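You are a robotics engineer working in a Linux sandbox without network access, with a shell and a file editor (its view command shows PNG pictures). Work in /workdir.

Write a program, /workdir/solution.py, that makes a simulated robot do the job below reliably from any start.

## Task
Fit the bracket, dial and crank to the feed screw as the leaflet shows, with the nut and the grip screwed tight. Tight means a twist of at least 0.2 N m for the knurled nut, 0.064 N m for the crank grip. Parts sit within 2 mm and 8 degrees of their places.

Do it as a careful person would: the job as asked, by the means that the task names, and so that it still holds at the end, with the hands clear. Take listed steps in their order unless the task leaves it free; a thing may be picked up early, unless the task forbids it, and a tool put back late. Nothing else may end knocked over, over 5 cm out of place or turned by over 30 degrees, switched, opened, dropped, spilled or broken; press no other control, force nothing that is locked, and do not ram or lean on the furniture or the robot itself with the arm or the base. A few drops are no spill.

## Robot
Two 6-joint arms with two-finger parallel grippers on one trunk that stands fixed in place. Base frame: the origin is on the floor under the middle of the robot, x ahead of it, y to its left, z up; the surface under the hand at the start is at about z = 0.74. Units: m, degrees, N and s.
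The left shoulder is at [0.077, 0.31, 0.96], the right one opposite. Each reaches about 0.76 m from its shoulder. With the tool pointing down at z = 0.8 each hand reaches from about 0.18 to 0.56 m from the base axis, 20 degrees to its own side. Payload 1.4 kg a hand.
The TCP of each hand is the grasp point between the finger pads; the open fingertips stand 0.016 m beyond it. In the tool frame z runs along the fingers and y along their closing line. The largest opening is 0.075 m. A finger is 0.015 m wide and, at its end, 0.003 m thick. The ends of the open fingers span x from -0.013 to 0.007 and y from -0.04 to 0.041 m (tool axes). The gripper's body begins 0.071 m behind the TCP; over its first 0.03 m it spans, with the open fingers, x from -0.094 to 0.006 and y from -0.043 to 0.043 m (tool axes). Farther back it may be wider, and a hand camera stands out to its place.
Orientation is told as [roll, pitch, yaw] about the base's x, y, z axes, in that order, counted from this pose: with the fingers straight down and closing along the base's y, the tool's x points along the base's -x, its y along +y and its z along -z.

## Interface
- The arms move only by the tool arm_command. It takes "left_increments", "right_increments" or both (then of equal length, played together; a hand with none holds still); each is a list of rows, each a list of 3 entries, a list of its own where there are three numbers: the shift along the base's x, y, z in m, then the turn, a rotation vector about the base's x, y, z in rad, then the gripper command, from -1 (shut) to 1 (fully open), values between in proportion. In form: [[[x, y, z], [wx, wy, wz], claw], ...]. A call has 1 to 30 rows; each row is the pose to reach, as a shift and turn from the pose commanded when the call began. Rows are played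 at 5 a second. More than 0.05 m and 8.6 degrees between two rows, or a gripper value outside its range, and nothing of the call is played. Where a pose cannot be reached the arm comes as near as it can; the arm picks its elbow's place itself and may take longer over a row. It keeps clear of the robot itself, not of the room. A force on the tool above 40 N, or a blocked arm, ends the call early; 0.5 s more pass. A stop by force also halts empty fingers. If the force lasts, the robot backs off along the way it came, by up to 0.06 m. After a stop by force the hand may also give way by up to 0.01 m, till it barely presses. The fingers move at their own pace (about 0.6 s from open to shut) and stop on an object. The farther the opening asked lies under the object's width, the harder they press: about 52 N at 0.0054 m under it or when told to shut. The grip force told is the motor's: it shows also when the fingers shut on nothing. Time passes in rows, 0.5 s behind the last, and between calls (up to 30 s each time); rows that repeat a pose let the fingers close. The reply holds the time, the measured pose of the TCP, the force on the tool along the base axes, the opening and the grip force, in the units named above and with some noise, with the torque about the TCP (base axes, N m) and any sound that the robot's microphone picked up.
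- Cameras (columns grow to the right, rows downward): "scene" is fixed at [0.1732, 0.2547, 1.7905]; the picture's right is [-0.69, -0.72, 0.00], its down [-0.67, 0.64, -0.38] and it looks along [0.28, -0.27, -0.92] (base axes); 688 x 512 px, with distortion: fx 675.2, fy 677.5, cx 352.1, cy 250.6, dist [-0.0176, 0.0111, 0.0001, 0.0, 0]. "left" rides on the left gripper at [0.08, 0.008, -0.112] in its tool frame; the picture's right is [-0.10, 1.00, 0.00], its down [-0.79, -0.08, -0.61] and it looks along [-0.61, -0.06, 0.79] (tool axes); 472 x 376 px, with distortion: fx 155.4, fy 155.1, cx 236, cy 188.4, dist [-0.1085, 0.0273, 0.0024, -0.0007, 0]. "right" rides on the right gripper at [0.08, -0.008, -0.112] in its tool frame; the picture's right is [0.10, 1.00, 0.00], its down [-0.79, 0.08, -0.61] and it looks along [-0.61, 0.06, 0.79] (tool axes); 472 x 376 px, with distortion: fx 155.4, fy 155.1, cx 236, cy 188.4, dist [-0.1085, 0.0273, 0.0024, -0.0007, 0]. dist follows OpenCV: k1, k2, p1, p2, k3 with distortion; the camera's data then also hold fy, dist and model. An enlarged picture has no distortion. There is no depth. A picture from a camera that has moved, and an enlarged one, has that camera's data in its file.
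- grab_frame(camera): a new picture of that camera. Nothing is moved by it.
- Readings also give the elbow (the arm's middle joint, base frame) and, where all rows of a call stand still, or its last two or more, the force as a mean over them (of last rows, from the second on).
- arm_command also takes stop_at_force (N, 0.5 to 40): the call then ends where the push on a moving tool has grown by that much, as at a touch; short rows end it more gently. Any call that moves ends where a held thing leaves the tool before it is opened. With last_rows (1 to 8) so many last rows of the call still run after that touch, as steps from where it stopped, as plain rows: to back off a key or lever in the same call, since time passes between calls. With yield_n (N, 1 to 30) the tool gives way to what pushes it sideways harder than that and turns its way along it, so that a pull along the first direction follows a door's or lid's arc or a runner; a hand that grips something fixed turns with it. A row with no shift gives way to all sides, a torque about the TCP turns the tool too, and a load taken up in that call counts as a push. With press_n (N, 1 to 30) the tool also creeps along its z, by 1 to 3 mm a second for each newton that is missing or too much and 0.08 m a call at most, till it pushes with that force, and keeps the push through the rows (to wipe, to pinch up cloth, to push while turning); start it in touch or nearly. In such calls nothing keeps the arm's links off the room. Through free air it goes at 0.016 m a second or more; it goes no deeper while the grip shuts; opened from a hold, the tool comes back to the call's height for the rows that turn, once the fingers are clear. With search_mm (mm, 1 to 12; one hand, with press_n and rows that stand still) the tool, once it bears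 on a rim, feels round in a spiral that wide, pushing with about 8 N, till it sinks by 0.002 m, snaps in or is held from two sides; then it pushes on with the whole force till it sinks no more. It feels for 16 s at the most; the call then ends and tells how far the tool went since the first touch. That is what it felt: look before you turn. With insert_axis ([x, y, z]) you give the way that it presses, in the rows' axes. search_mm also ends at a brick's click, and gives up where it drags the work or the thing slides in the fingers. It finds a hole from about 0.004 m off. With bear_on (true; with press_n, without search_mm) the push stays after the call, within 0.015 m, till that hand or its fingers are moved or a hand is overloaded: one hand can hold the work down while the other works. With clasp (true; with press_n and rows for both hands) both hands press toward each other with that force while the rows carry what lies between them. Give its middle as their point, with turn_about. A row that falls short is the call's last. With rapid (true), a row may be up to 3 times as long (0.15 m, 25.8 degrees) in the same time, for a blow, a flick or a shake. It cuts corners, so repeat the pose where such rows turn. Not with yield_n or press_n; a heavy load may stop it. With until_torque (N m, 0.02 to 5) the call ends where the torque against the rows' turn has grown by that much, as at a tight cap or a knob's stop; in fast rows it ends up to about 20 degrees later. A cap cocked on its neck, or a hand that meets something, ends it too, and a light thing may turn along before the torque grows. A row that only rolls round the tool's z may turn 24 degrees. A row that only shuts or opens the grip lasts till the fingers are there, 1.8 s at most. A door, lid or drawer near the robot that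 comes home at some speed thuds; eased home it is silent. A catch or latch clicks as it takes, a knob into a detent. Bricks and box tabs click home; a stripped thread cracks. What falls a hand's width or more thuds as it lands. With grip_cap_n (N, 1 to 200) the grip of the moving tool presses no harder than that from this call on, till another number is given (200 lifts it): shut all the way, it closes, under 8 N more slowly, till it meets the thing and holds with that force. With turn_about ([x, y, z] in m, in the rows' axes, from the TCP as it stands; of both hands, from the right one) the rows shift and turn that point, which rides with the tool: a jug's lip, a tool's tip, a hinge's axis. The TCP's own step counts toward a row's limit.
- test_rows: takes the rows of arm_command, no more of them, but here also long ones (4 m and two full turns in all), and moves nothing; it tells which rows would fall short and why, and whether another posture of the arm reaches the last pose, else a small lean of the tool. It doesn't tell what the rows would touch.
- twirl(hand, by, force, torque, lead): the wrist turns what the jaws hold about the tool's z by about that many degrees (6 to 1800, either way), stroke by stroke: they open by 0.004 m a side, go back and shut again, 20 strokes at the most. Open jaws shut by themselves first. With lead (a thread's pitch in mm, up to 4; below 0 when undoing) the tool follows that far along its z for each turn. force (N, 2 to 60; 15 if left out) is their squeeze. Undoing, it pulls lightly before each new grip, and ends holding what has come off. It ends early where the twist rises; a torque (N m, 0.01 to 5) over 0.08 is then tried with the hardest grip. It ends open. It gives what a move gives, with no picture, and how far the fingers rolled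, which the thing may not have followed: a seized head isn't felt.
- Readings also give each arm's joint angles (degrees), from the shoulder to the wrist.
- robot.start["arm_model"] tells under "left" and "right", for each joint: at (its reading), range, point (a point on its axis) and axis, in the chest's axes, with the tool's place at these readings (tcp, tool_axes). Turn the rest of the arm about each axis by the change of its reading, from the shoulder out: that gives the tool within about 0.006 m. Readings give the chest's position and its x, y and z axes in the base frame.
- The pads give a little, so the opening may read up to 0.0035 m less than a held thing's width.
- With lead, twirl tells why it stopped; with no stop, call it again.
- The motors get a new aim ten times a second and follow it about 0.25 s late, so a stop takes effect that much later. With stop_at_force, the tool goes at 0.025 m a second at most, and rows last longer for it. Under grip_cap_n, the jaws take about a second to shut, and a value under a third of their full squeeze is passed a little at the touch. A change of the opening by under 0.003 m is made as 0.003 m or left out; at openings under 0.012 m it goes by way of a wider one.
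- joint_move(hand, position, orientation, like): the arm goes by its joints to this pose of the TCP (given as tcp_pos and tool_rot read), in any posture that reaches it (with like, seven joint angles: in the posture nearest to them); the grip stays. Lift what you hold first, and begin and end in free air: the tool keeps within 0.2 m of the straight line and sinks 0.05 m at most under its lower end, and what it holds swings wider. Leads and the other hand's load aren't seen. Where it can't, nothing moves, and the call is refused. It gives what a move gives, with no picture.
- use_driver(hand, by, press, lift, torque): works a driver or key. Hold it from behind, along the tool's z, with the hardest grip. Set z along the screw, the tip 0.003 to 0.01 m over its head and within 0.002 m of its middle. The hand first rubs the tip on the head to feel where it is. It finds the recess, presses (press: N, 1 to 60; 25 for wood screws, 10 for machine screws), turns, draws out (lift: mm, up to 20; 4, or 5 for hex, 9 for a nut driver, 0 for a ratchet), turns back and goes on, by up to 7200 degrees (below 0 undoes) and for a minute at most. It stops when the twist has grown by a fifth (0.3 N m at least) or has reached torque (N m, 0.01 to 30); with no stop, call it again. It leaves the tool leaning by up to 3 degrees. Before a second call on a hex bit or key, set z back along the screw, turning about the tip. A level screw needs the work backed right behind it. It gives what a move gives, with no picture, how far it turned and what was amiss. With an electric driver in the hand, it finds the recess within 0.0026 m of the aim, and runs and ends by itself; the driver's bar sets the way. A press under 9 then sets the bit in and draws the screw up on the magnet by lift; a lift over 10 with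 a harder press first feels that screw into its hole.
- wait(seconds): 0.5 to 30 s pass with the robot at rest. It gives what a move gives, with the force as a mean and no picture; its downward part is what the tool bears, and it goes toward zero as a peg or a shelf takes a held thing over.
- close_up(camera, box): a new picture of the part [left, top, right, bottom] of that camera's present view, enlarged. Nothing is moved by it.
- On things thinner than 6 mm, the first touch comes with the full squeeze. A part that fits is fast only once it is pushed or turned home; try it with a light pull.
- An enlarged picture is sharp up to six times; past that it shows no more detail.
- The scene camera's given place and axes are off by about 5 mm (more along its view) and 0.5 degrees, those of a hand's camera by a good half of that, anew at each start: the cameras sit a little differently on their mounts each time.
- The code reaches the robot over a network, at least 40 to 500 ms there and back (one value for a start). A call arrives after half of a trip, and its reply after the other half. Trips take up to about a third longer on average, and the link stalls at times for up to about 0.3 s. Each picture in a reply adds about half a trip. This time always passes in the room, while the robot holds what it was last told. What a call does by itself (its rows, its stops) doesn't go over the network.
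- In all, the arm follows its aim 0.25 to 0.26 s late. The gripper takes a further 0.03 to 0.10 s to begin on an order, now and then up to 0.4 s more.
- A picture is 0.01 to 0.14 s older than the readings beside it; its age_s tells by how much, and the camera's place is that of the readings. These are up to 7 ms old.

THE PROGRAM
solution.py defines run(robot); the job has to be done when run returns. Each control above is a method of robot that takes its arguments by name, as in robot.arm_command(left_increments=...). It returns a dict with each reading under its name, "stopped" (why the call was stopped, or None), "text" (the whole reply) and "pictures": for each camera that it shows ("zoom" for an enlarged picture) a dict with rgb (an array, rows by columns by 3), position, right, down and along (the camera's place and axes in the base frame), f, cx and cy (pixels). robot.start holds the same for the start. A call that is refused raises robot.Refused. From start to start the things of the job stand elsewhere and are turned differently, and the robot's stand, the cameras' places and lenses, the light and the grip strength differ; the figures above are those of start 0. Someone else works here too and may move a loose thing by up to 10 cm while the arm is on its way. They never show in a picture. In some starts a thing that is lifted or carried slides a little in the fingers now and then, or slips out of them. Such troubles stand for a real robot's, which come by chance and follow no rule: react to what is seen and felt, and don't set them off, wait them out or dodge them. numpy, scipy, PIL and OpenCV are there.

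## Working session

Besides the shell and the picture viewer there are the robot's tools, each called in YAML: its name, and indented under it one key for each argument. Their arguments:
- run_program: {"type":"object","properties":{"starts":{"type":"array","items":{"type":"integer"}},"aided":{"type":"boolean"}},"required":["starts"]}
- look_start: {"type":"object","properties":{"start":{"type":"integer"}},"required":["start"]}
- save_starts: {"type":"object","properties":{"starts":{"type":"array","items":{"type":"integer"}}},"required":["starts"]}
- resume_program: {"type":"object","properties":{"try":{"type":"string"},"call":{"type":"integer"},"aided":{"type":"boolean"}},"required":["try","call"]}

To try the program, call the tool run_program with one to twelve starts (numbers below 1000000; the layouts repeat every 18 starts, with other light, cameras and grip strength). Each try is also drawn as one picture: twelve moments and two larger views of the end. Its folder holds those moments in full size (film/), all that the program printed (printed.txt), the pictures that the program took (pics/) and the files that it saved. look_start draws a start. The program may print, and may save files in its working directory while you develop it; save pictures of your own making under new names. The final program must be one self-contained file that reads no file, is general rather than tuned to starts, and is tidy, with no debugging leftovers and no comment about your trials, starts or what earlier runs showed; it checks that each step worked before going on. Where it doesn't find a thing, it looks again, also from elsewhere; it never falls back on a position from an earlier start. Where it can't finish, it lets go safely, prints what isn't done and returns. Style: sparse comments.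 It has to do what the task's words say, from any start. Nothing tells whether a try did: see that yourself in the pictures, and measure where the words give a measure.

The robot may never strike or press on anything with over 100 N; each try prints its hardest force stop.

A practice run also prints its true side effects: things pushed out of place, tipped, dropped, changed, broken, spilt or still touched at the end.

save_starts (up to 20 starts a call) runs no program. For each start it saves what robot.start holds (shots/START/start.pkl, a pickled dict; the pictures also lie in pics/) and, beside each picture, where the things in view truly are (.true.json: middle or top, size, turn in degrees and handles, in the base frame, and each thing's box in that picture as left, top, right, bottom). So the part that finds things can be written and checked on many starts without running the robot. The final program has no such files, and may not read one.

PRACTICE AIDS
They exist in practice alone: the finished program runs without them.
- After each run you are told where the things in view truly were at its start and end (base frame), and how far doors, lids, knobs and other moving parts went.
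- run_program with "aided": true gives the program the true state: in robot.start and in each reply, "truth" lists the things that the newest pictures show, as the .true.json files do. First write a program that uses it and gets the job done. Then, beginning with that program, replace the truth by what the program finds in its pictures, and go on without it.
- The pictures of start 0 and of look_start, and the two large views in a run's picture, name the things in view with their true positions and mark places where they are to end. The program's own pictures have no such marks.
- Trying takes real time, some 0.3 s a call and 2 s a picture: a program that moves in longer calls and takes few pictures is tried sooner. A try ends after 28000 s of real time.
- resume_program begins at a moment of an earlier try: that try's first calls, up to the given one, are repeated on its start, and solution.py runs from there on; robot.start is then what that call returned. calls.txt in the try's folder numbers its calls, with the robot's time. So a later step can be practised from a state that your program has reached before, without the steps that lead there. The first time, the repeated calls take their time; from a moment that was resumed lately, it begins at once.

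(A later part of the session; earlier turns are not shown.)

```bash
cd /workdir && cat src/d_arm.py src/e_scan.py
```

```text
class Trouble(Exception):
    """A step didn't work."""


class Lost(Trouble):
    """A part isn't where it was thought to be."""


def eased(steps):
    """The shares of a way, so many full steps long, that are done after each row; slow at both ends."""
    n = int(steps) + (4 if steps > 1.5 else 1)
    pace = np.minimum(np.minimum(np.arange(n) + 1, n - np.arange(n)), 3)
    return np.cumsum(pace) / pace.sum()


class Arm:
    """One arm. Poses are true ones: what the camera shows of the readings' error is learnt and taken out."""

    # How far each joint trails its aim: by friction, and by this share of its step in a row.
    FRICTION = np.radians([0.05, 0.3, 0.15, 0.65, 0.7, 0.5])
    DELAY = np.array([0, 0, 0, 0.5, 0.5, 0.5])

    def __init__(self, robot, side):
        self.robot, self.side = robot, side
        self.sign = 1 if side == "left" else -1
        self.chain = Chain(robot.start, side)
        self.fixes, self.weights = [], None
        self.claw = 1.0
        self.load = self.held = None    # the part between the fingers, and its pose in the tool's frame
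        self.taken = None               # the tool's pose when it closed on that part
        self.take(robot.start)
        self.command = self.read
        self.lens = View(robot.start["pictures"][side])
        self.camera = self.mount = inv(self.read) @ self.lens.read

    def take(self, reply):
        def get(key):
            return reply[f"{self.side}_{key}"]
        self.read = frame(get("tcp_pos"), Rotation.from_euler("xyz", get("tool_rot"), degrees=True).as_matrix() @ TOOL_DOWN)
        self.q = np.radians(get("joint angles"))[Chain.JOINTS]
        self.width = get("grip_width")
        self.force, self.moment = np.array(get("force")), np.array(get("moment"))
        return reply

    def _causes(self, q):
        """How each source of error (joint zeros, sag, play, mounting) moves the tool, per standard deviation."""
        T, J, _ = self.chain.forward(q)
        R, eye = T[:, :3, :3], np.tile(np.eye(3), (len(q), 1, 1))
        weight = -(J[:, 2] + np.cross(J[:, 3:], (R @ [-0.02, 0, -0.11])[..., None], axis=1)[:, 2])
        lever = np.cross(eye, (T[:, :3, 3] - self.chain.root)[:, None]).transpose(0, 2, 1)
        return np.concatenate([J * np.radians([0.3, 0.3, 0.5, 2.5, 1.5, 2.0]),
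                               J * (weight * np.radians([0, 0.5, 1.5, 4, 3, 0]))[:, None],
                               J[..., 4:] * (np.tanh(weight[:, 4:] / 0.01) * np.radians([0.2, 0.8]))[:, None],
                               np.concatenate([eye * 0.008, eye * 0], 1),
                               np.concatenate([R * 0.002, R * 0], 1),
                               np.concatenate([lever, eye], 1) * np.radians(0.5)], 2)

    def _kernel(self, qa, ta, qb, tb):
        K = np.einsum("aik,bjk->aibj", self._causes(qa), self._causes(qb))
        near = np.exp(-0.5 * (((qa[:, None] - qb) / 0.5) ** 2).sum(2))
        recent = np.exp(-np.abs(ta[:, None] - tb) / 3)
        K += np.einsum("ab,ij->aibj", near * (1 + recent), np.diag([0.6 * MM] * 3 + [0.003] * 3) ** 2)
        return K.reshape(6 * len(qa), 6 * len(qb))

    def learn(self, true, cov):
        self.fixes = [*self.fixes[-45:], (self.q, gap(true, self.read), cov)]
        self._weigh()

    def _weigh(self):
        q, errors, covs = (np.array(a) for a in zip(*self.fixes))
        age = np.arange(len(q))[::-1]
        self.weights = q, age, np.linalg.inv(self._kernel(q, age, q, age) + block_diag(*covs)), errors.ravel()

    def remount(self, mount):
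        """Takes on a better place of the camera on the hand, and what follows from it for the earlier fixes."""
        change, self.mount = self.mount @ inv(mount), mount
        tools = self.chain.forward(np.array([f[0] for f in self.fixes]))[0]
        self.fixes = [(q, error + gap(T @ change, T), cov) for (q, error, cov), T in zip(self.fixes, tools)]
        self._weigh()

    def error(self, q):
        if not self.fixes:
            return np.zeros((len(q), 6))
        known, age, inverse, errors = self.weights
        return (self._kernel(q, np.zeros(len(q)), known, age) @ (inverse @ errors)).reshape(-1, 6)

    def doubt(self):
        """Covariance of the present pose."""
        q, now = self.q[None], np.array([-1])
        cov = self._kernel(q, now, q, now)
        if self.fixes:
            K = self._kernel(q, now, *self.weights[:2])
            cov = cov - K @ self.weights[2] @ K.T
        return cov

    @property
    def pose(self):
        return nudge(self.read, self.error(self.q[None])[0])

    def readings(self, poses):
        """What the arm has to read to be truly at these poses."""
        reads = poses
        for _ in range(2):
            reads = [nudge(T, -d) for T, d in zip(poses, self.error(self.chain.solve(reads)[0]))]
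        return reads

    def room(self, poses):
        """Degrees to spare in the joints at these poses; below 0 where they are out of reach."""
        q, room = self.chain.solve(poses)
        near = np.flatnonzero(room > -12)
        if len(near):
            room[near] = self.chain.solve([nudge(poses[i], -d) for i, d in zip(near, self.error(q[near]))])[1]
        return room

    def above(self, pose, rise):
        """A pose raised, and drawn toward the shoulder where the arm can't reach straight up."""
        back = unit((self.chain.root - pose[:3, 3]) * [1, 1, 0])
        poses = [nudge(pose, np.r_[(UP + back * b) * rise, 0, 0, 0]) for b in (0, 0.1, 0.2, 0.35)]
        return poses[np.argmax(np.minimum(self.room(poses), 0.5))]

    @property
    def opening(self):
        return round(self.width / MM)

    def balls(self, poses=None):
        q = self.q[None] if poses is None else self.chain.solve(poses)[0]
        return self.chain.balls(q, self.opening)

    def play(self, reads, hold=0, first=None, **options):
        """Commands these readings in turn. first: an opening that the fingers take before the hand moves."""
        reads = [*reads, *reads[-1:] * hold]
        if first is not None:
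            self.claw = float(np.clip(2 * first / 0.075 - 1, -1, 1))
            reads.insert(0, self.command)
        for i in range(0, len(reads), 30):
            steps = [gap(T, self.command) for T in reads[i:i + 30]]
            rows = [[d[:3].tolist(), d[3:].tolist(), self.claw] for d in steps]
            reply = self.take(self.robot.arm_command(**{self.side + "_increments": rows}, **options))
            stopped = reply["stopped"] or next((str(v) for k, v in reply.items() if "out of reach" in k), None)
            self.command = reads[i:i + 30][-1]
            if stopped or hold > 1 and i + 30 >= len(reads) and norm(gap(self.command, self.read)[:3]) > 0.009:
                self.command = self.read
            self.check_load()
            if stopped:
                return stopped
        return None

    def steer(self, want, rise=0.0):
        """One short move to a reading, by `rise` and by a share of the miss, keeping the present lag.

        While the shoulder and wrist stick, the elbow moves alone and overshoots: the more, the straighter it is."""
        point = self.held[:3, 3] if self.load else np.zeros(3)
        sent, now, goal = (apply(T, point) for T in (self.command, self.read, want))
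        gain = np.clip((np.degrees(self.q[2]) - STRAIGHT_ELBOW) / 90, 0.15, 0.6)
        miss, side = goal - now - UP * rise, unit(np.cross(UP, now - self.chain.root))
        step = UP * rise + gain * miss + (0.7 - gain) * side * (miss @ side)
        lag = np.clip(sent + step - goal, -0.009, 0.009)
        return self.play([nudge(want, np.r_[lag, 0, 0, 0])], hold=1 if gain > 0.45 else 3)

    def swing(self, poses, **options):
        """Turns the hand through poses round a point, paced by the fastest joint, with each aimed ahead by its lag."""
        q = self.chain.solve(self.readings(poses))[0]
        turns = [norm(gap(b, a)[3:]) for a, b in zip(poses, poses[1:])]
        ends = np.r_[0, np.cumsum(np.maximum(np.abs(np.diff(q, axis=0)).max(1), turns))]
        stops = eased(ends[-1] / np.radians(5.5)) * ends[-1]
        q = np.transpose([np.interp(np.r_[0, stops], ends, joint) for joint in q.T])
        steps = np.diff(q, axis=0)
        ahead = self.FRICTION * np.tanh(steps / 0.005) + self.DELAY * np.r_[steps[1:], steps[:1] * 0]
        return self.play(list(self.chain.forward(q[1:] + ahead)[0]), **options)

    def check_load(self):
        part = self.load
        if part:
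            part.pose = self.pose @ self.held
            if self.width < 0.4 * part.kind.width * MM:
                self.load = None
                raise Lost(f"the {part.kind.name} has left the fingers")

    def follow(self, poses, speed=0.03, turn=0.11, **options):
        """Goes through the poses, easing in and out."""
        path = [self.command, *self.readings(poses)]
        steps = [gap(b, a) for a, b in zip(path, path[1:])]
        shifts, turns = np.linalg.norm(np.reshape(steps, (-1, 2, 3)), axis=2).T
        ends = np.cumsum(np.maximum(shifts / speed, turns / turn) + 1e-6)
        reads = []
        for s in eased(ends[-1]) * ends[-1]:
            i = min(np.searchsorted(ends, s), len(steps) - 1)
            begin = ends[i - 1] if i else 0
            reads.append(nudge(path[i], steps[i] * (s - begin) / (ends[i] - begin)))
        return self.play(reads, **options)

    def jaws(self, opening, **options):
        return self.play([self.command], first=opening, **options)

    def picture(self, box=None):
        if box is None:
            view = View(self.robot.grab_frame(camera=self.side)["pictures"][self.side])
        else:
            view = View(self.robot.close_up(camera=self.side, box=[int(b) for b in box])["pictures"]["zoom"])
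        self.read = view.read @ inv(self.camera)
        view.T = self.pose @ self.mount
        return view

    def zoom(self, points):
        """An enlarged picture that takes in the points."""
        self.lens.T = self.pose @ self.mount
        uv = self.lens.project(points)
        size = self.lens.size
        half = size * np.clip((np.ptp(uv, axis=0) / size).max(), 1 / 6, 0.9) / 2
        mid = np.clip((uv.min(0) + uv.max(0)) / 2, half, size - half)
        return self.picture(np.r_[mid - half, mid + half].round())


def tints(rgb):
    r, g, b = np.moveaxis(np.log(rgb + 8), -1, 0)
    return np.stack([r - g, b - g, g], -1)


def likeness(rgb, tint, kind):
    return np.exp(-0.5 * (((tints(rgb) - tint - kind.colour) / [0.1, 0.12, 0.3]) ** 2).sum(-1))


def flatten(view, base, xs, ys, z):
    """The picture laid on a level grid of the frame `base`, and where it shows that plane."""
    P = apply(base, np.stack(np.broadcast_arrays(xs[None], ys[:, None], z), -1))
    coarse = P[::4, ::4]
    seen = view.clear(coarse.reshape(-1, 3)).reshape(coarse.shape[:2])
    seen = cv2.resize(seen.astype(np.float32), P.shape[1::-1])
    return view.sample(view.project(P)), seen


def board_tint(view, base):
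    img, seen = flatten(view, base, np.arange(-0.17, 0.1, 0.005), np.arange(-0.35, 0.35, 0.005), 0)
    return np.median(tints(img[seen > 0.9]), axis=0) if (seen > 0.9).sum() > 50 else None


def peaks(score, count, apart):
    score = score.copy()
    for _ in range(count):
        y, x = np.unravel_index(score.argmax(), score.shape)
        yield score[y, x], x, y
        cv2.circle(score, (int(x), int(y)), int(apart), -9.0, -1)


def scan(view, base, kind, count=4, step=1.25 * MM):
    """The likeliest places for a part on and round the board, as (score, pose)."""
    x0, y0, _ = apply(inv(base), view.eye)
    xs, ys = np.arange(x0 - 0.12, x0 + 0.42, step), np.arange(y0 - 0.3, y0 + 0.3, step)
    top = (kind.height + 3) * MM
    img, seen = flatten(view, base, xs, ys, top)
    tint = board_tint(view, base)
    if tint is None:
        return []
    alike = likeness(img, tint, kind).astype(np.float32) * seen
    span = np.hypot(*np.mgrid[-20:21, -20:21]) * step / MM
    face = ((span >= kind.face[0]) & (span <= kind.face[1])).astype(np.float32)
    colour = cv2.filter2D(alike, -1, face / face.sum())
    field = edge_field(img, 0.7) * seen[..., None]
    P, tangent = kind.shape.contour(UP)
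    upper = P[:, 2] > (kind.height - (7 if kind is GRIP else 1.2)) * MM
    turns = np.arange(0, 360, 6) if kind is CRANK else [0]
    edges = np.array([correlate(field, *stencil(P[upper] @ rot_z(turn)[:2].T / step + 0.5,
                                                np.cross(tangent[upper], UP) @ rot_z(turn)[:2].T),
                                np.zeros(2, int), np.array([len(xs), len(ys)]) - 1) for turn in turns])
    score = (edges.max(0) + 0.1) * (colour + 0.15)
    return [(s, base @ frame([xs[x], ys[y], 3 * MM], rot_z(turns[edges[:, y, x].argmax()])))
            for s, x, y in peaks(score, count, 15 * MM / step)]


def guess_board(views, step=0.008):
    """Where a board-sized patch of light wood stands out most."""
    xs, ys = np.arange(0, 1.0, step), np.arange(-0.8, 0.8, step)
    total = 0
    for view in views:
        img, seen = flatten(view, np.eye(4), xs, ys, BOARD_TOP)
        red, blue, light = np.moveaxis(tints(img), -1, 0)
        wood = np.clip(light - 4.4, 0, 0.8) * (red - blue > 0.22) * (red > 0)
        total = total + (wood - 0.3) * seen
    grid = np.stack(np.meshgrid(*[np.arange(-60, 61) * step] * 2), -1)
    found = []
    for yaw in range(-30, 31, 5):
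        x, y = np.moveaxis(grid @ rot_z(yaw)[:2, :2], -1, 0)
        out = np.maximum(np.abs(x + 0.035) - 0.14, np.abs(y) - 0.36)
        score = cv2.filter2D(total, -1, (out < 0) * 2.0 - (out < 0.04), borderType=cv2.BORDER_CONSTANT)
        best, i, j = next(peaks(score, 1, 1))
        found.append((best, frame([xs[i], ys[j], BOARD_TOP], rot_z(yaw))))
    return max(found, key=lambda f: f[0])[1]
```

```bash
cd /workdir && cat src/f_bench.py
```

```text
@dataclass(eq=False)
class Part:
    kind: Kind
    seat: float             # height of its foot over the board once fitted
    pose: np.ndarray = None
    home: np.ndarray = None     # where it was last picked up
    fitted: bool = False

    @property
    def body(self):
        return self.kind.shape, self.pose

    @property
    def middle(self):
        return apply(self.pose, UP * self.kind.height * MM / 2)

    def corners(self, margin):
        P = apply(self.pose, self.kind.shape.edges[::7, 0])
        return np.concatenate([P + d * margin for d in np.r_[np.eye(3), -np.eye(3)]])


def entry(part):
    """The height over the board at which a part's foot meets what it goes on."""
    return 0.164 if part.kind is GRIP else 0.181


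def spread(shift, z, tilt, turn):
    return np.array([shift * MM, shift * MM, z * MM, *np.radians([tilt, tilt, turn])])


class Bench:
    """What is known of the board and the parts, and the looking and moving that keep it up to date."""

    # Middle, half sides, corner radius, foot and top of what stands fixed, in mm from the screw's foot.
    HOLDERS = np.array([(0, -270, 14, 14, 0, 0, 14), (0, -145, 20, 4, 0, 0, 7), (0, -185, 20, 4, 0, 0, 7),
                        (-115, 110, 0, 0, 9, 0, 16), (-115, 170, 0, 0, 9, 0, 16), (-105, 250, 0, 0, 11, 0, 10),
                        (-5, 250, 0, 0, 6, 0, 12), (-115, -110, 0, 0, 13, 0, 11), (-115, -175, 0, 0, 7, 0, 11),
                        (-115, -240, 0, 0, 4, 0, 10)]) * MM
    FIXTURES = np.r_[HOLDERS, np.array([(0, 0, 900, 900, 0, -900, -15), (-35, 0, 140, 360, 0, -900, 0),
                                        (0, 0, 27, 33, 0, 0, 26), (230, 0, 95, 300, 0, -900, 260)]) * MM]
    SPINDLE = np.array([(0, 0, 0, 0, 13, 0, 92), (0, 0, 0, 0, 7, 0, 181)]) * MM
    TRUNK = np.array([(0, 0, 185, 395, 0, 815, 872), (60, 300, 0, 0, 55, 860, 1000), (60, -300, 0, 0, 55, 860, 1000)]) * MM

    def __init__(self, robot):
        self.robot = robot
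        self.arms = [Arm(robot, "left"), Arm(robot, "right")]
        self.base = None
        self.tint = {}
        self.parts = [Part(kind, seat * MM) for kind, seat in STEPS]

    @property
    def crank(self):
        return next(p for p in self.parts if p.kind is CRANK)

    def other(self, arm):
        return self.arms[arm is self.arms[0]]

    def seat(self, part, yaw=0):
        at = apply(self.base, UP * part.seat)
        if part.kind is GRIP:
            at[:2] = apply(self.crank.pose, [THROW, 0, 0])[:2]
        return frame(at, self.base[:3, :3] @ rot_z(yaw))

    def threaded(self, part, depth=0.002):
        """Whether a part is on the screw, or in the crank's hole, by that depth at least."""
        off = gap(part.pose, self.seat(part))
        return norm(off[:2]) < 0.006 and -0.006 < off[2] < entry(part) - part.seat - depth and tilt_of(part.pose) < 30

    # Seeing

    def landmarks(self):
        return [(BOARD, self.base), (SCREW, self.base)]

    def bodies(self, but=None):
        return [p.body for p in self.parts if p.pose is not None and p is not but]

    def dress(self, view, arm=None):
        if arm:
            view.T = arm.pose @ arm.mount
        view.covers = [(hand(a.opening), a.pose) for a in self.arms]
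        return view

    def match_board(self, view, pivot, doubt, base):
        """The move that lays the board on the picture, its covariance and support."""
        marks, rest = [(BOARD, base), (SCREW, base)], self.bodies()
        starts = [np.eye(4)]
        if np.trace(doubt[3:, 3:]) > 0.014 ** 2:
            starts += seek(view, marks, pivot, doubt, rest, 2)
        found = []
        for start in starts:
            move, cov, support = fit([view], [(s, start @ T) for s, T in marks], pivot, 9 * doubt,
                                     [(s, start @ T) for s, T in rest], 9, spread(1.5, 1.5, 0.4, 0.4), 0.7)
            found.append((move @ start, 3 * cov + np.diag(spread(0.15, 0.15, 0.04, 0.04) ** 2), support))
        return max(found, key=lambda f: f[2])

    def look(self, arm):
        """A picture whose board shows where the hand truly is."""
        view = self.dress(arm.picture())
        pose = arm.pose
        for wider in (0, 1):
            doubt = arm.doubt() + wider * np.diag(spread(4, 4, 1.2, 1.2) ** 2)
            move, cov, support = self.match_board(view, pose[:3, 3], doubt, self.base)
            note("look", arm.side, support, gap(inv(move) @ pose, pose), view=view, bodies=[(s, move @ T) for s, T in self.landmarks()])
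            if support > 0.45:
                arm.learn(inv(move) @ pose, cov)
                break
        return self.dress(view, arm)

    def find_board(self):
        for x, y, pitch in [(0.34, 0.2, 10), (0.36, 0.14, 25), (0.3, 0.3, 0)]:
            for arm in self.arms:
                arm.follow([raised(arm.pose, max(0, 1.03 - arm.pose[2, 3])),
                            frame([x, y * arm.sign, 1.04], hand_axes(-10 * arm.sign, pitch))], hold=2)
            views = [self.dress(arm.picture()) for arm in self.arms]
            guess = guess_board(views)
            found = [self.match_board(v, a.read[:3, 3], a.doubt() + np.diag(spread(12, 0, 0, 2) ** 2), guess)
                     for a, v in zip(self.arms, views)]
            note("board", guess[:2, 3], [f[2] for f in found])
            if min(f[2] for f in found) < 0.5:
                continue
            tools = [inv(move @ guess) @ arm.read for arm, (move, _, _) in zip(self.arms, found)]
            read, local = (np.array([complex(*T[:2, 3]) for T in poses]) for poses in ([a.read for a in self.arms], tools))
            turn = np.angle((read[0] - read[1]) / (local[0] - local[1]))
            at = (read - local * np.exp(1j * turn)).mean()
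            self.base = frame([at.real, at.imag, BOARD_TOP], rot(UP * turn))
            for arm, tool, (_, cov, _) in zip(self.arms, tools, found):
                arm.learn(self.base @ tool, cov)
            return
        raise Trouble("the board with the feed screw wasn't found")

    def calibrate(self, arm):
        """Finds how the camera sits on the hand, from the fingertips against the board."""
        shape = fingertips(arm.opening)
        for x, y in [(-0.09, 0.2), (-0.12, 0.14), (-0.06, 0.26)]:
            self.travel(arm, self.stance(arm, x, y * arm.sign, 0.12))
            self.look(arm)
            tips = [shape.edges[shape.edges[:, 0, 1] * side > 0, 0] for side in (1, -1)]
            views = [arm.zoom(apply(arm.pose, P[P[:, 2] > -0.005])) for P in tips]
            for v in views:
                v.T = arm.camera
            T, support = locate(views, shape, [np.eye(4)], 0.009, spread(2.5, 3.5, 0.25, 0.25))
            note("mount", arm.side, support, gap(T, np.eye(4)), view=views[0], bodies=[(shape, T)])
            if support > 0.6:
                arm.remount(inv(T) @ arm.camera)
                return
        raise Trouble(f"the {arm.side} fingertips weren't seen")

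    def stance(self, arm, x, y, z):
        """The steepest pose for looking down from about this place over the board."""
        at = apply(self.base, [x, y, z])
        inward = unit((arm.chain.root - at) * [1, 1, 0])
        poses = [frame(at + inward * back, hand_axes(0, pitch))
                 for back in np.arange(0, 0.3, 0.03) for pitch in (5, 15)]
        return poses[np.argmax(arm.room(poses) > 4)]

    def off_board(self, point):
        """How far outside the board's edge a point lies, and the way out."""
        x, y, _ = apply(inv(self.base), point)
        far, way = max([(-0.175 - x, (-1, 0)), (x - 0.105, (1, 0)), (y - 0.36, (0, 1)), (-0.36 - y, (0, -1))])
        return far, self.base[:3, :2] @ way

    def measure(self, view, part, reach, turns=(0,), tilt=0):
        """A loose part's pose from an enlarged picture: on one of the floors, or leaning on the board's edge."""
        kind, others = part.kind, self.landmarks() + self.bodies(part)
        middle, ray = UP * kind.height * MM / 2, part.middle - view.eye
        turn, radius = 8 if kind.period or 0 < tilt < 180 else 0, kind.width / 2 * MM
        yaw = bearing(part.pose[:2, 2]) if 0 < tilt < 180 else yaw_of(part.pose) if kind.period else 0

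        def along(z, lean=None):
            poses = [resting(kind, UP * (BOARD_TOP + z * MM), yaw + t, tilt) for t in turns]
            mid = apply(poses[0], middle)
            at = view.eye + ray * (mid[2] - view.eye[2]) / ray[2]
            return [nudge(T, np.r_[at - mid, np.zeros(3) if lean is None else lean], mid) for T in poses]

        found = []
        for z in (-15, 0) if tilt else (-15, 0, 5.5 if kind is GRIP else 7):
            guesses = along(z)
            far = self.off_board(apply(guesses[0], middle))[0]
            if far > 0 if z < 0 else far < 0.006:
                T, support = locate([view], kind.shape, guesses, reach, spread(8, 0.3, 2 if turn and tilt else 0.2, turn), others)
                spots = apply(inv(self.base) @ T, [(x * MM, 0, 0) for x, _, _ in kind.bulk]) * [1, 1, 0]
                aside = self.distances(spots, self.HOLDERS).min()
                if tilt or (aside < 0.004) == (z > 0):
                    found.append((T, support))
                if not tilt and z == 0 and aside < radius and support < 0.8:
                    T, support = locate([view], kind.shape, along(3.5), reach, spread(3, 3, 6, turn), others)
                    found.append((T, support - 0.08))
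        far, way = self.off_board(part.middle)
        if tilt in (0, 180) and -0.012 < far < 2 * radius + 0.01 and way[0] < 0.5:
            for lean in (np.arange(12, 40, 12) if reach > 0.012 else [None]):
                guesses = along(-5, np.cross(UP, way) * np.radians(lean)) if lean else [part.pose]
                T, support = locate([view], kind.shape, guesses, reach, spread(3, 3, 8, turn), others)
                found.append((T, support - 0.05))
        T, support = max(found, key=lambda f: f[1], default=(part.pose, 0))
        note("measure", kind.name, tilt, [f[1] for f in found], apply(inv(self.base), T[:3, 3]), tilt_of(T), yaw_of(T), view=view, bodies=[(kind.shape, T)])
        return T, support

    def identify(self, view, part, lying):
        """The pose and support of a part that may lie any way round."""
        kind = part.kind
        turns = np.arange(0, kind.period, 15 if kind is BRACKET else 180) if kind.period else [0]
        found = [self.measure(view, part, 0.018, turns)]
        for tilt in RESTS.get(kind, ()):
            if tilt == 180:
                found.append(self.measure(view, part, 0.018, tilt=tilt))
            elif lying and found[0][1] < 0.8:
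                found.append(self.measure(view, part, 0.018, np.arange(0, 360, 15), tilt))
        return max(found, key=lambda f: f[1])

    def spot(self, arm, lying=False):
        """Looks for the parts whose places aren't known, from where the arm is."""
        view = self.look(arm)
        missing = {p.kind for p in self.parts if p.pose is None}
        hints = [(score * (0.6 if kind in (GRIP, CRANK) else 1), kind, T) for kind in KINDS if kind in missing
                 for score, T in scan(view, self.base, kind) if score > (0.15 if lying else 0.27)]
        for score, kind, T in sorted(hints, key=lambda h: -h[0]):
            part = next((p for p in self.parts if p.kind is kind and p.pose is None), None)
            ray = apply(T, UP * kind.height * MM) - view.eye
            floor = view.eye + ray * (BOARD_TOP + MM - view.eye[2]) / ray[2]
            x = apply(inv(self.base), T[:3, 3])[0]
            if part is None or not -0.3 < x < 0.135 or not view.clear(floor[None], self.landmarks() + self.bodies())[0]:
                continue
            part.pose = T
            zoom = self.dress(arm.zoom(part.corners(0.02)))
            part.pose, support = self.identify(zoom, part, lying)
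            a = np.arange(24) * np.pi / 12
            face = np.c_[np.cos(a), np.sin(a), 0 * a] * np.mean(kind.face) * MM + UP * kind.height * MM
            if tilt_of(part.pose) > 45:
                face = (face - UP * kind.height * MM / 2) * [1, 1, 0] + UP * kind.height * MM / 2
            colour = likeness(view.sample(view.project(apply(part.pose, face))), board_tint(view, self.base), kind).mean()
            note("spot", kind.name, score, support, colour, tilt_of(part.pose))
            astray = kind in RACKED and (tilt_of(part.pose) > 5 or part.pose[2, 3] < BOARD_TOP + 0.003)
            if support < 0.66 or colour < 0.1 or astray and not lying:
                part.pose = None

    def survey(self, wanted, near=None):
        """Looks from one place after another till the wanted parts are found; first round the point `near`."""
        places = [(arm, x, y * arm.sign, z)
                  for x, y, z in [(-0.11, 0.2, 0.19), (-0.13, 0.06, 0.24), (-0.05, 0.33, 0.17), (-0.2, 0.2, 0.19),
                                  (-0.02, 0.16, 0.15), (-0.15, 0.42, 0.19)] for arm in self.arms]
        if near is not None:
            x, y, _ = apply(inv(self.base), near)
            places.sort(key=lambda p: np.hypot(p[1] + 0.04 - x, p[2] - y))
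            places.insert(0, (self.arms[int(near[1] < 0)], x - 0.04, y, 0.17 if abs(y) > 0.12 else 0.24))
        for arm, *place in places:
            if all(p.pose is not None for p in wanted):
                return
            self.park(self.other(arm))
            self.travel(arm, self.stance(arm, *place))
            self.spot(arm, near is not None)

    # Keeping clear

    def obstacles(self, but=()):
        back, rows = inv(self.base), []
        for p in self.parts:
            if p.pose is None or p in but:
                continue
            T = back @ p.pose
            if tilt_of(T) < 45:
                rows += [(*apply(T, [x * MM, 0, 0])[:2], 0, 0, r * MM, T[2, 3],
                          apply(T, [x * MM, 0, top * MM])[2] + r * MM * norm(T[2, :2])) for x, r, top in p.kind.bulk]
            else:
                P, mid = apply(back, p.corners(0)), apply(back, p.middle)[:2]
                rows.append((*mid, 0, 0, np.linalg.norm(P[:, :2] - mid, axis=1).max(), P[:, 2].min(), P[:, 2].max()))
        rows += [(*apply(back, [x, y, 0])[:2], a, b, r, z0 - BOARD_TOP, z1 - BOARD_TOP)
                 for x, y, a, b, r, z0, z1 in self.TRUNK]
        return np.r_[rows, self.FIXTURES]

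    @staticmethod
    def distances(P, blocks):
        x, y, z = (P[..., i, None] for i in range(3))
        cx, cy, a, b, r, z0, z1 = blocks.T
        side = np.hypot(np.maximum(np.abs(x - cx) - a, 0), np.maximum(np.abs(y - cy) - b, 0)) - r
        over = np.maximum(z - z1, z0 - z)
        return (np.hypot(np.maximum(side, 0), np.maximum(over, 0)) + np.minimum(np.maximum(side, over), 0)).min(-1)

    def clearance(self, poses, balls, blocks):
        T = inv(self.base) @ np.array(poses)
        P = balls[:, :3] @ T[:, :3, :3].transpose(0, 2, 1) + T[:, None, :3, 3]
        return (self.distances(P, blocks) - balls[:, 3]).min(1)

    def limb_clearance(self, arm, q, blocks):
        balls = arm.chain.limb(q)
        return (self.distances(apply(inv(self.base), balls[..., :3]), blocks) - balls[..., 3]).min(1)

    @staticmethod
    def apart(moving, standing):
        """The gap between each row of one arm's balls and all of the other's."""
        standing = standing.reshape(-1, 4)
        flat = moving.reshape(-1, 4)
        gaps = cdist(flat[:, :3], standing[:, :3]) - standing[:, 3] - flat[:, 3:]
        return gaps.reshape(len(moving), -1).min(1)

    def route(self, arm, goal):
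        """The clearest way to a pose: its poses, and how far each keeps from the things around."""
        start, balls, other, load = arm.pose, hand_balls(arm.opening), self.other(arm).balls(), arm.load
        if load:
            points = apply(arm.held, load.kind.shape.edges[::9, 0])
            balls = np.r_[balls, np.c_[points, np.full(len(points), 0.003)]]
        blocks = np.r_[self.obstacles([load]), self.SPINDLE]

        def room(q):
            clear = np.minimum(self.clearance(arm.chain.forward(q)[0], balls, blocks), self.limb_clearance(arm, q, blocks))
            return clear, np.minimum(clear, self.apart(arm.chain.balls(q, arm.opening), other) - 0.04)

        ends = room(arm.chain.solve([start, goal])[0])[1]
        found = []
        for back, high in [(None, 0), *((b, h) for b in (0, 0.05, 0.11) for h in (0.88, 0.94, 1.0, 1.05))]:
            vias = [] if back is None else [
                nudge(T, np.r_[unit(arm.chain.root - T[:3, 3])[:2] * back, max(0, high - T[2, 3]), 0, 0, 0])
                for T in (start, goal)]
            q, spare = arm.chain.solve([start, *vias, goal])
            if vias and spare[1:-1].min() < min(3, spare[0], spare[-1]) - 0.5:
                continue
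            q = np.concatenate([np.linspace(a, b, int(np.abs(b - a).max() / 0.05) + 2)[1:] for a, b in zip(q, q[1:])])
            path = arm.chain.forward(q)[0]
            way = np.cumsum(np.linalg.norm(np.diff(np.r_[[start], path][:, :3, 3], axis=0), axis=1))
            wanted = np.minimum(0.025, np.minimum(ends[0] + 0.3 * way, ends[1] + 0.3 * (way[-1] - way)))
            clear, free = room(q)
            lack = max(0, (wanted - free).max() - 0.002)
            found.append((lack + 0.005 * way[-1], [*path[:-1], goal], clear))
            if lack == 0:
                break
        return min(found, key=lambda f: f[0])[1:]

    def travel(self, arm, goal, polite=False):
        """Takes the hand to a pose, slowly where it passes close. The other hand makes room, unless polite."""
        other = self.other(arm)
        if arm.room([goal])[0] < -5:
            raise Trouble(f"the {arm.side} arm can't reach where it has to go")
        for _ in range(3):
            if norm(gap(goal, arm.pose) * [1, 1, 1, 0.1, 0.1, 0.1]) < 0.008:
                return
            path, clear = self.route(arm, goal)
            if not polite and self.apart(arm.balls(path), other.balls()).min() < 0.075:
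                self.park(other)
                path, clear = self.route(arm, goal)
            note("travel", arm.side, goal[:3, 3], clear[[0, clear.argmin(), -1]])
            if clear.min() < min(clear[0], 0) - 0.002:
                raise Trouble(f"the {arm.side} arm has no clear way")
            pace = np.clip(0.25 + clear / 0.05, 0.3, 1)
            stopped = arm.follow(path, 0.03 * pace, 0.11 * pace, hold=2)
            if not stopped or norm(gap(goal, arm.pose)[:3]) < 0.012:
                return
            if "other arm" not in stopped or polite:
                break
            self.park(other)
        raise Trouble(f"the {arm.side} arm was stopped on its way: {stopped}")

    def park(self, arm):
        self.travel(arm, frame([0.29, 0.43 * arm.sign, 1.03], hand_axes(10 * arm.sign, 15)), polite=True)
```

```bash
cd /workdir && cat src/g_plan.py src/i_job.py devnote.py
```

```text
def gape(kind):
    """How wide the fingers open for a part, in mm."""
    return round(kind.width + 14)


def grasp(kind, yaw, pitch):
    """The tool in a part's frame, with the pads' ends on the part's axis."""
    R = hand_axes(yaw, pitch)
    beyond = 0 if pitch > 55 else 4 if kind.height > 24 else 1
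    point = rot_z(yaw) @ [beyond, 0, kind.hold + 7.6] + [22 * (kind is CRANK), 0, 0]
    return frame(point * MM - R @ PAD, R)


@dataclass
class Plan:
    merit: float
    arm: Arm
    grasp: np.ndarray
    target: np.ndarray      # where the part is to go


class Planner(Bench):
    """Chooses hand, lean and heading by reach and room."""

    def ease(self, arm, poses, lift, opening, blocks):
        """How well the hand can be at each pose and lifted above it; 0 is just enough, 10 is plenty."""
        both = [*poses, *(raised(T, lift) for T in poses)]
        room = arm.room(both) - np.repeat([3, 0.5], len(poses))
        clear = np.minimum(self.clearance(both, hand_balls(opening), blocks),
                           self.limb_clearance(arm, arm.chain.solve(both)[0], blocks) - 0.005)
        return np.minimum(np.minimum(room * 0.8, 10), np.where(clear < 0, clear / MM, 4 + clear / MM)).reshape(2, -1).min(0)

    def pick_ease(self, arm, part, poses):
        aside = np.array([abs(wrap(heading_of(T) - bearing(T[:3, 3] - arm.chain.root))) for T in poses])
        blocks = self.obstacles([part])
        if not self.threaded(part):
            blocks = np.r_[blocks, self.SPINDLE]
        return self.ease(arm, poses, 0.035, gape(part.kind), blocks) * (1 - aside / 600)

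    def place_ease(self, arm, part, poses):
        """The ease of hand poses that hold a part on its seat."""
        top = part.pose[2, 3] - BOARD_TOP if self.threaded(part) else entry(part) + 0.015
        blocks = self.obstacles([p for p in self.parts if p.fitted or p is part])
        return self.ease(arm, poses, top + 0.005 - part.seat, gape(part.kind), blocks)

    def grasps(self, kind, pose, pitch):
        """The ways to close on a part with the hand at about this lean."""
        tilt = tilt_of(pose)
        over = frame(UP * kind.height * MM, rot([0, np.pi, 0]))
        if tilt > 135:
            return [over @ grasp(kind, yaw, pitch) for yaw in range(0, 360, 10)]
        if tilt > 45:
            down = bearing(-pose[2, :2])
            ways = [grasp(kind, down, tilt + pitch), over @ grasp(kind, 180 - down, 180 - tilt + pitch)]
        else:
            ways = [grasp(kind, yaw, pitch) for yaw in range(0, 360, 180 if kind is CRANK else 10)]
        foot = apply(inv(self.base), [*pose[:2, 3], lowest(kind, pose)])
        floor = foot[2] + BOARD_TOP if tilt > 45 or foot[2] < 0.003 else 0
        tips = np.array([FINGER_CORNER, [-0.005, 0, 0.016]])
        return [inv(pose) @ raised(pose @ G, max(0, floor + 0.6 * MM - apply(pose @ G, tips)[:, 2].min())) for G in ways]

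    def yaws(self, part, G):
        """The turns that a part may be given on the screw."""
        if part.kind is BRACKET:
            return np.array([90, -90])
        if part.kind is CRANK:
            return np.array([-90] if self.threaded(part) else [-90, -115, -130, -150, -65, -50, -30])
        return np.arange(-120, 121, 10) - heading_of(G)

    def plan(self, part, pose):
        """The best way to take the part from that pose straight to the screw."""
        kind, tilt, threaded = part.kind, tilt_of(pose), self.threaded(part)
        if tilt > 135:
            return None
        pitches = np.array([70, 80, 90]) - tilt if tilt > 45 else (45, 60, 72) if threaded else (45, 40, 52)
        best = Plan(-np.inf, None, None, None)
        for arm, pitch in product(self.arms, pitches):
            grasps = self.grasps(kind, pose, pitch)[:1 if tilt > 45 else None]
            picks = self.pick_ease(arm, part, [pose @ G for G in grasps])
            for i in np.argsort(-picks)[:None if kind.period else 1]:
                if picks[i] < max(0, best.merit - 2):
                    break
                G = grasps[i]
                yaws = self.yaws(part, G)
                targets = [self.seat(part, yaw) for yaw in yaws]
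                places = self.place_ease(arm, part, [T @ G for T in targets])
                aside = np.abs(wrap(yaws + heading_of(G) + 35 * arm.sign - 40 * (kind in THREADS)))
                merit = np.minimum(places, picks[i]) + 0.1 * (places + picks[i]) - 0.01 * aside - 0.05 * abs(pitch - pitches[0])
                if kind is CRANK:
                    merit += 4 * (yaws == -90)
                j = np.where(places >= 0, merit, -np.inf).argmax()
                if places[j] >= 0 and merit[j] > best.merit:
                    best = Plan(merit[j], arm, G, targets[j])
        return best if best.arm else None

    def free_spots(self, part):
        """Empty patches of the board, the handiest first."""
        blocks = np.r_[self.obstacles([part]), self.SPINDLE]
        spots = np.array(list(product(np.arange(-0.14, 0.07, 0.035), np.arange(-0.315, 0.32, 0.035), [0.004])))
        size = max(part.kind.height / 2, *(abs(x) + r for x, r, _ in part.kind.bulk)) * MM
        spots = spots[self.distances(spots, blocks[blocks[:, 6] > MM]) > size + 0.012] * [1, 1, 0]
        return sorted(apply(self.base, spots), key=lambda p: 0.3 * norm(p - part.pose[:3, 3])
                      + min(abs(norm((p - a.chain.root)[:2]) - 0.36) for a in self.arms))

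    def puts(self, arm, part, G, spot):
        """The ways to set a held part down at a spot, as (ease, pose); only upright or on its side."""
        kind = part.kind
        headings = range(-110, 111, 20)
        poses = [] if kind is GRIP else [frame(spot, rot_z(h - heading_of(G))) for h in headings]
        for tilt in (t for t in RESTS.get(kind, ()) if t < 180):
            for h, side in product(headings, (0, 180)):
                # The axis is left leaning a little the way that it stands, and drops flat when let go.
                lean = 8 * (kind is NUT and tilt_of(part.pose) > 135)
                poses.append(resting(kind, spot, h + side, tilt + lean) @ frame(R=rot_z(side - heading_of(G))))
        ease = self.pick_ease(arm, part, [T @ G for T in poses])
        return sorted(((e, T) for e, T in zip(ease, poses) if e >= 2), key=lambda p: -p[0])

    def plan_ferry(self, part):
        """A way to set the part down on the board so that it can go on from there."""
        inverted, picks = tilt_of(part.pose) > 135, []
        for arm in self.arms:
            grasps = [G for pitch in ((52, 48) if inverted else (0, 15, 30, 45)) for G in self.grasps(part.kind, part.pose, pitch)]
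            ease = self.pick_ease(arm, part, [part.pose @ G for G in grasps])
            picks += [(ease[i], arm, grasps[i]) for i in np.argsort(-ease)[:3 if part.kind.period else 1] if ease[i] >= 0]
        best = None
        for spot in self.free_spots(part)[:40]:
            for ease, arm, G in sorted(picks, key=lambda p: -p[0])[:3]:
                for put, target in self.puts(arm, part, G, spot)[:6]:
                    if best and min(put, ease + 3) <= best.merit:
                        break
                    onward = self.plan(part, target)
                    if onward and (not best or min(put, ease + 3, onward.merit) > best.merit):
                        best = Plan(min(put, ease + 3, onward.merit), arm, G, target)
                    if best and best.merit >= min(6, ease + 3):
                        return best
        return best

    def sweep(self, arm, part, G):
        """The longest run of turns, falling, through which the hand can hold a part on its thread."""
        yaws = np.arange(130, -131, -5) - heading_of(G)
        poses = [self.seat(part, yaw) @ G for yaw in yaws]
        ease = self.ease(arm, poses, 0.01, gape(part.kind), self.obstacles([p for p in self.parts if p.fitted or p is part]))
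        rates = np.abs(np.gradient(arm.chain.solve(poses)[0], axis=0)).max(1) / np.radians(5)
        good = yaws[(ease > 1) & (rates < 1.9)]
        return max(np.split(good, np.flatnonzero(np.diff(good) < -6) + 1), key=len)

    def plan_strokes(self, part):
        """The hand, grasp and turns for screwing a part down."""
        options = [(arm, frame(np.array([1 + (pitch - 45) / 6, 0, -2]) * MM) @ grasp(part.kind, 0, pitch), pitch)
                   for pitch in (45, 55, 65, 75) for arm in self.arms]
        sweeps = [self.sweep(arm, part, G) for arm, G, _ in options]
        i = np.argmax([min(len(s), 29) - 0.1 * o[2] for s, o in zip(sweeps, options)])
        if len(sweeps[i]) < 8:
            raise Trouble(f"no hand can turn the {part.kind.name}")
        cut = max(0, len(sweeps[i]) - 29) // 2
        return *options[i][:2], sweeps[i][cut:cut + 29]


class Job(Fitter):
    def prepare(self):
        self.find_board()
        for arm in self.arms:
            self.calibrate(arm)
        self.survey(self.parts)

    def advance(self, part):
        """One step with a part: onto the screw, down its thread, or to a handier place."""
        if part.kind in THREADS and self.threaded(part):
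            return self.screw_down(part)
        plan = self.plan(part, part.pose)
        ferry = None if self.threaded(part) or plan and plan.merit >= 1 else self.plan_ferry(part)
        if ferry and (not plan or ferry.merit > plan.merit + 1):
            plan = ferry
        if not plan:
            raise Trouble(f"no hand can take the {part.kind.name} where it lies")
        note("PLAN", part.kind.name, "ferry" if plan is ferry else "", plan.arm.side, plan.merit, "pitch", tilt_of(plan.grasp @ frame(R=TOOL_DOWN)), heading_of(part.pose @ plan.grasp), heading_of(plan.target @ plan.grasp))
        part.home = part.pose
        self.take(plan.arm, part, plan.grasp)
        if plan is ferry:
            self.set_down(plan.arm, plan.target)
        else:
            self.slide_on(plan.arm, plan.target)

    def free_hands(self):
        for arm in self.arms:
            if arm.load:
                self.put_aside(arm)
            elif arm.claw < -0.9 or self.clearance([arm.pose], hand_balls(arm.opening), np.r_[self.obstacles(), self.SPINDLE])[0] < 0.015:
                self.release(arm, 0.04)

    def search(self, part):
        """Finds a part anew: on the screw if it was last near there, else round where it was."""
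        near, seat = self.base[:3, 3] if part.pose is None else part.pose[:3, 3], self.seat(part)
        if part.pose is not None and norm((near - seat[:3, 3])[:2]) < 0.02 and near[2] > seat[2, 3] - 0.01:
            part.pose = raised(self.seat(part, yaw_of(part.pose)), min(near[2] - BOARD_TOP, entry(part) - 0.005) - part.seat)
            try:
                return self.check_seat(part, self.arms)
            except Lost:
                pass
        part.pose = None
        self.survey([part], near)

    def fit(self, part):
        trouble, lost = None, part.pose is None
        for _ in range(12):
            try:
                checkpoint(self, f"p{self.parts.index(part)}_{_}")
                if trouble:
                    self.free_hands()
                if lost:
                    self.search(part)
                lost = False
                if part.pose is None:
                    raise Lost(f"the {part.kind.name} wasn't found")
                if not part.fitted:
                    self.advance(part)
                trouble = None
                if part.fitted:
                    return
            except (Trouble, self.robot.Refused) as e:
                if isinstance(e, Lost) and part.pose is None:
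                    raise
                trouble, lost = e, lost or isinstance(e, Lost) or trouble is not None
                note("TROUBLE", type(e).__name__, e)
                truth(self, TRUE[part.kind])
                raise_in_dev(self)
        raise trouble or Trouble(f"the {part.kind.name} doesn't sit in its place")


def run(robot):
    job = Job(Counted(robot))
    try:
        job.prepare()
        for part in job.parts:
            job.fit(part)
        job.centre_crank()
    except (Trouble, robot.Refused) as trouble:
        print(f"Stopped: {trouble}. Not done:", ", ".join(p.kind.name for p in job.parts if not p.fitted))
        note("GAVE UP", trouble)
    try:
        job.free_hands()
        if job.base is not None:
            for arm in job.arms:
                job.park(arm)
    except (Trouble, robot.Refused) as trouble:
        print(f"The hands aren't quite clear: {trouble}")


import pickle, os, time
_count = [0]
def _fmt(a):
    if isinstance(a, (float, np.floating)): return f"{a:.3f}" if abs(a) < 10 else f"{a:.1f}"
    if isinstance(a, np.ndarray) and a.shape == (6,): return "[" + " ".join(f"{x:.1f}" for x in np.r_[a[:3] * 1e3, np.degrees(a[3:])]) + "]"
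    if isinstance(a, np.ndarray) and a.ndim == 1: return "[" + " ".join(f"{x * 1e3:.1f}" for x in a) + "]"
    if isinstance(a, (list, tuple)): return "(" + " ".join(map(_fmt, a)) + ")"
    return str(a)
_log = open("notes.txt", "w") if "runs" in os.getcwd() else None
def note(*args, view=None, bodies=(), views=None):
    tags = []
    for v in (views or ([view] if view is not None else [])):
        _count[0] += 1
        im = cv2.resize(v.rgb, None, fx=1.5, fy=1.5, interpolation=cv2.INTER_CUBIC)
        for s, T in bodies:
            for x, y in v.project(v.contour(s, T, bodies)[0]) * 1.5 - .5:
                cv2.circle(im, (int(round(x * 16)), int(round(y * 16))), 11, (0, 255, 0), -1, cv2.LINE_AA, 4)
        if _log:
            os.makedirs("dbg", exist_ok=True)
            cv2.imwrite(f"dbg/{_count[0]:03d}.jpg", im[::-1, ::-1, ::-1])
        tags.append(f"#{_count[0]}")
    print(f"{time.process_time():.0f}s", *map(_fmt, args), *tags, file=_log, flush=True)


_rec = open("log.pkl", "wb") if _log else None
def record(*row):
    if _rec:
        pickle.dump(row, _rec); _rec.flush()
_locate, _play = locate, Arm.play
def locate(views, shape, guesses, reach, spread, others=(), hinge=None, least=0.3):
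    out = _locate(views, shape, guesses, reach, spread, others, hinge, least)
    if _rec:
        import sys
        names = {id(k.shape): k.name for k in KINDS} | {id(BOARD): "BOARD", id(SCREW): "SCREW"} | {id(hand(o)): o for o in range(0, 80)}
        nm = lambda bs: [(names.get(id(s)), T) for s, T in bs]
        for v in views:
            if not hasattr(v, "uid"):
                v.uid = _uid[0] = _uid[0] + 1
                record("view", v.uid, cv2.imencode(".jpg", v.rgb, [1, 97, cv2.IMWRITE_JPEG_SAMPLING_FACTOR, cv2.IMWRITE_JPEG_SAMPLING_FACTOR_444])[1], v.f, v.c, v.dist, v.read)
        record("locate", _count[0], [sys._getframe(i).f_code.co_name for i in (1, 2, 3)], [(v.uid, v.T, nm(v.covers)) for v in views], names.get(id(shape)), list(guesses), reach, spread, nm(others), hinge, least, out)
    return out
_uid = [0]
def _logged_play(self, reads, hold=0, first=None, **options):
    import sys
    before = self.command, self.read, getattr(self.robot, "t", 0)
    try:
        return _play(self, reads, hold, first, **options)
    finally:
        record("play", _count[0], sys._getframe(1).f_code.co_name, self.side, before, list(reads), hold, first, self.command, self.read, getattr(self.robot, "t", 0), self.force, self.moment, self.width, self.load and self.load.kind.name)
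Arm.play = _logged_play
Chain.__getstate__ = lambda self: {k: v for k, v in self.__dict__.items() if k != "table"}


class Counted:
    def __init__(self, robot, n=0):
        self._r, self.n, self.start, self.Refused, self.truth, self.t = robot, n, robot.start, robot.Refused, {}, 0
    def __getattr__(self, name):
        f = getattr(self._r, name)
        def call(**kw):
            self.n += 1
            r = f(**kw)
            self.last = r
            self.t = r.get("time", self.t)
            if r.get("truth"):
                self.truth = r["truth"]
            if r.get("stopped"): note("STOPPED", self.n, r["stopped"])
            for k, v in r.items():
                if "out of reach" in k: note("SHORT", self.n, k[:5], v)
            for line in r.get("text", "").splitlines():
                if not (line.startswith(("left_", "right_", "time", "chest", "truth", "picture")) or "joints allow" in line or "out of reach" in line or line.startswith(("stopped", "taken", "stops so far")) or "of its own" in line): note("TEXT", self.n, line[:200])
            return r
        return call
def _names():
    return {id(v): k for k, v in globals().items() if isinstance(v, (type, Kind, Shape)) and not k.startswith("_") and getattr(v, "__module__", __name__) == __name__}
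def checkpoint(job, name):
    names = _names()
    class P(pickle.Pickler):
        def persistent_id(self, o):
            return "robot" if o is job.robot else names.get(id(o))
    with open(f"state_{name}.pkl", "wb") as f:
        pickle.dump(job.robot.n, f); P(f).dump(job)
    note("CHECKPOINT", name, "call", job.robot.n, "t", job.robot.t)
def restore(robot, path):
    class U(pickle.Unpickler):
        def persistent_load(self, k):
            return rb if k == "robot" else globals()[k]
    with open(path, "rb") as f:
        n = pickle.load(f); rb = Counted(robot, n) if robot else None
        return U(f).load()
def truth(job, word):
    th = job.robot.truth
    th = th.get("things", []) if isinstance(th, dict) else th
    scr = [t for t in th if t["name"] == "feed screw board"]
    o = np.array([scr[0]["centre"][0] + .035, scr[0]["centre"][1], .755]) if scr else np.zeros(3)
    extra = []
    for t in th:
        if word == "grip" and t["name"] in ("feed screw", "screw bracket", "crank arm", "knurled nut"): extra.append(f"{t['name'][-5:]} {t['yaw']}")
        if word in t["name"] and "board" not in t["name"] and not (word == "race" and abs(t["centre"][0] - o[0] + .115) < .001 and t["centre"][2] < .767):
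            note("   TRUE", t["name"], np.array(t["centre"]) - o, "foot/top", np.array(t["foot_top_z"]) - .755, "tilt", t["tilt"], "yaw", t["yaw"])
    if extra: note("   YAWS", *extra)
TRUE = {RACE: "race", BRACKET: "bracket", HUB: "hub", DIAL: "graduated", FIBRE: "fibre", CRANK: "crank arm", WASHER: "black", NUT: "nut", GRIP: "grip"}
_troubles = [0]
def raise_in_dev(job):
    _troubles[0] += 1
    if _troubles[0] > 5: raise SystemExit("too many troubles")
```

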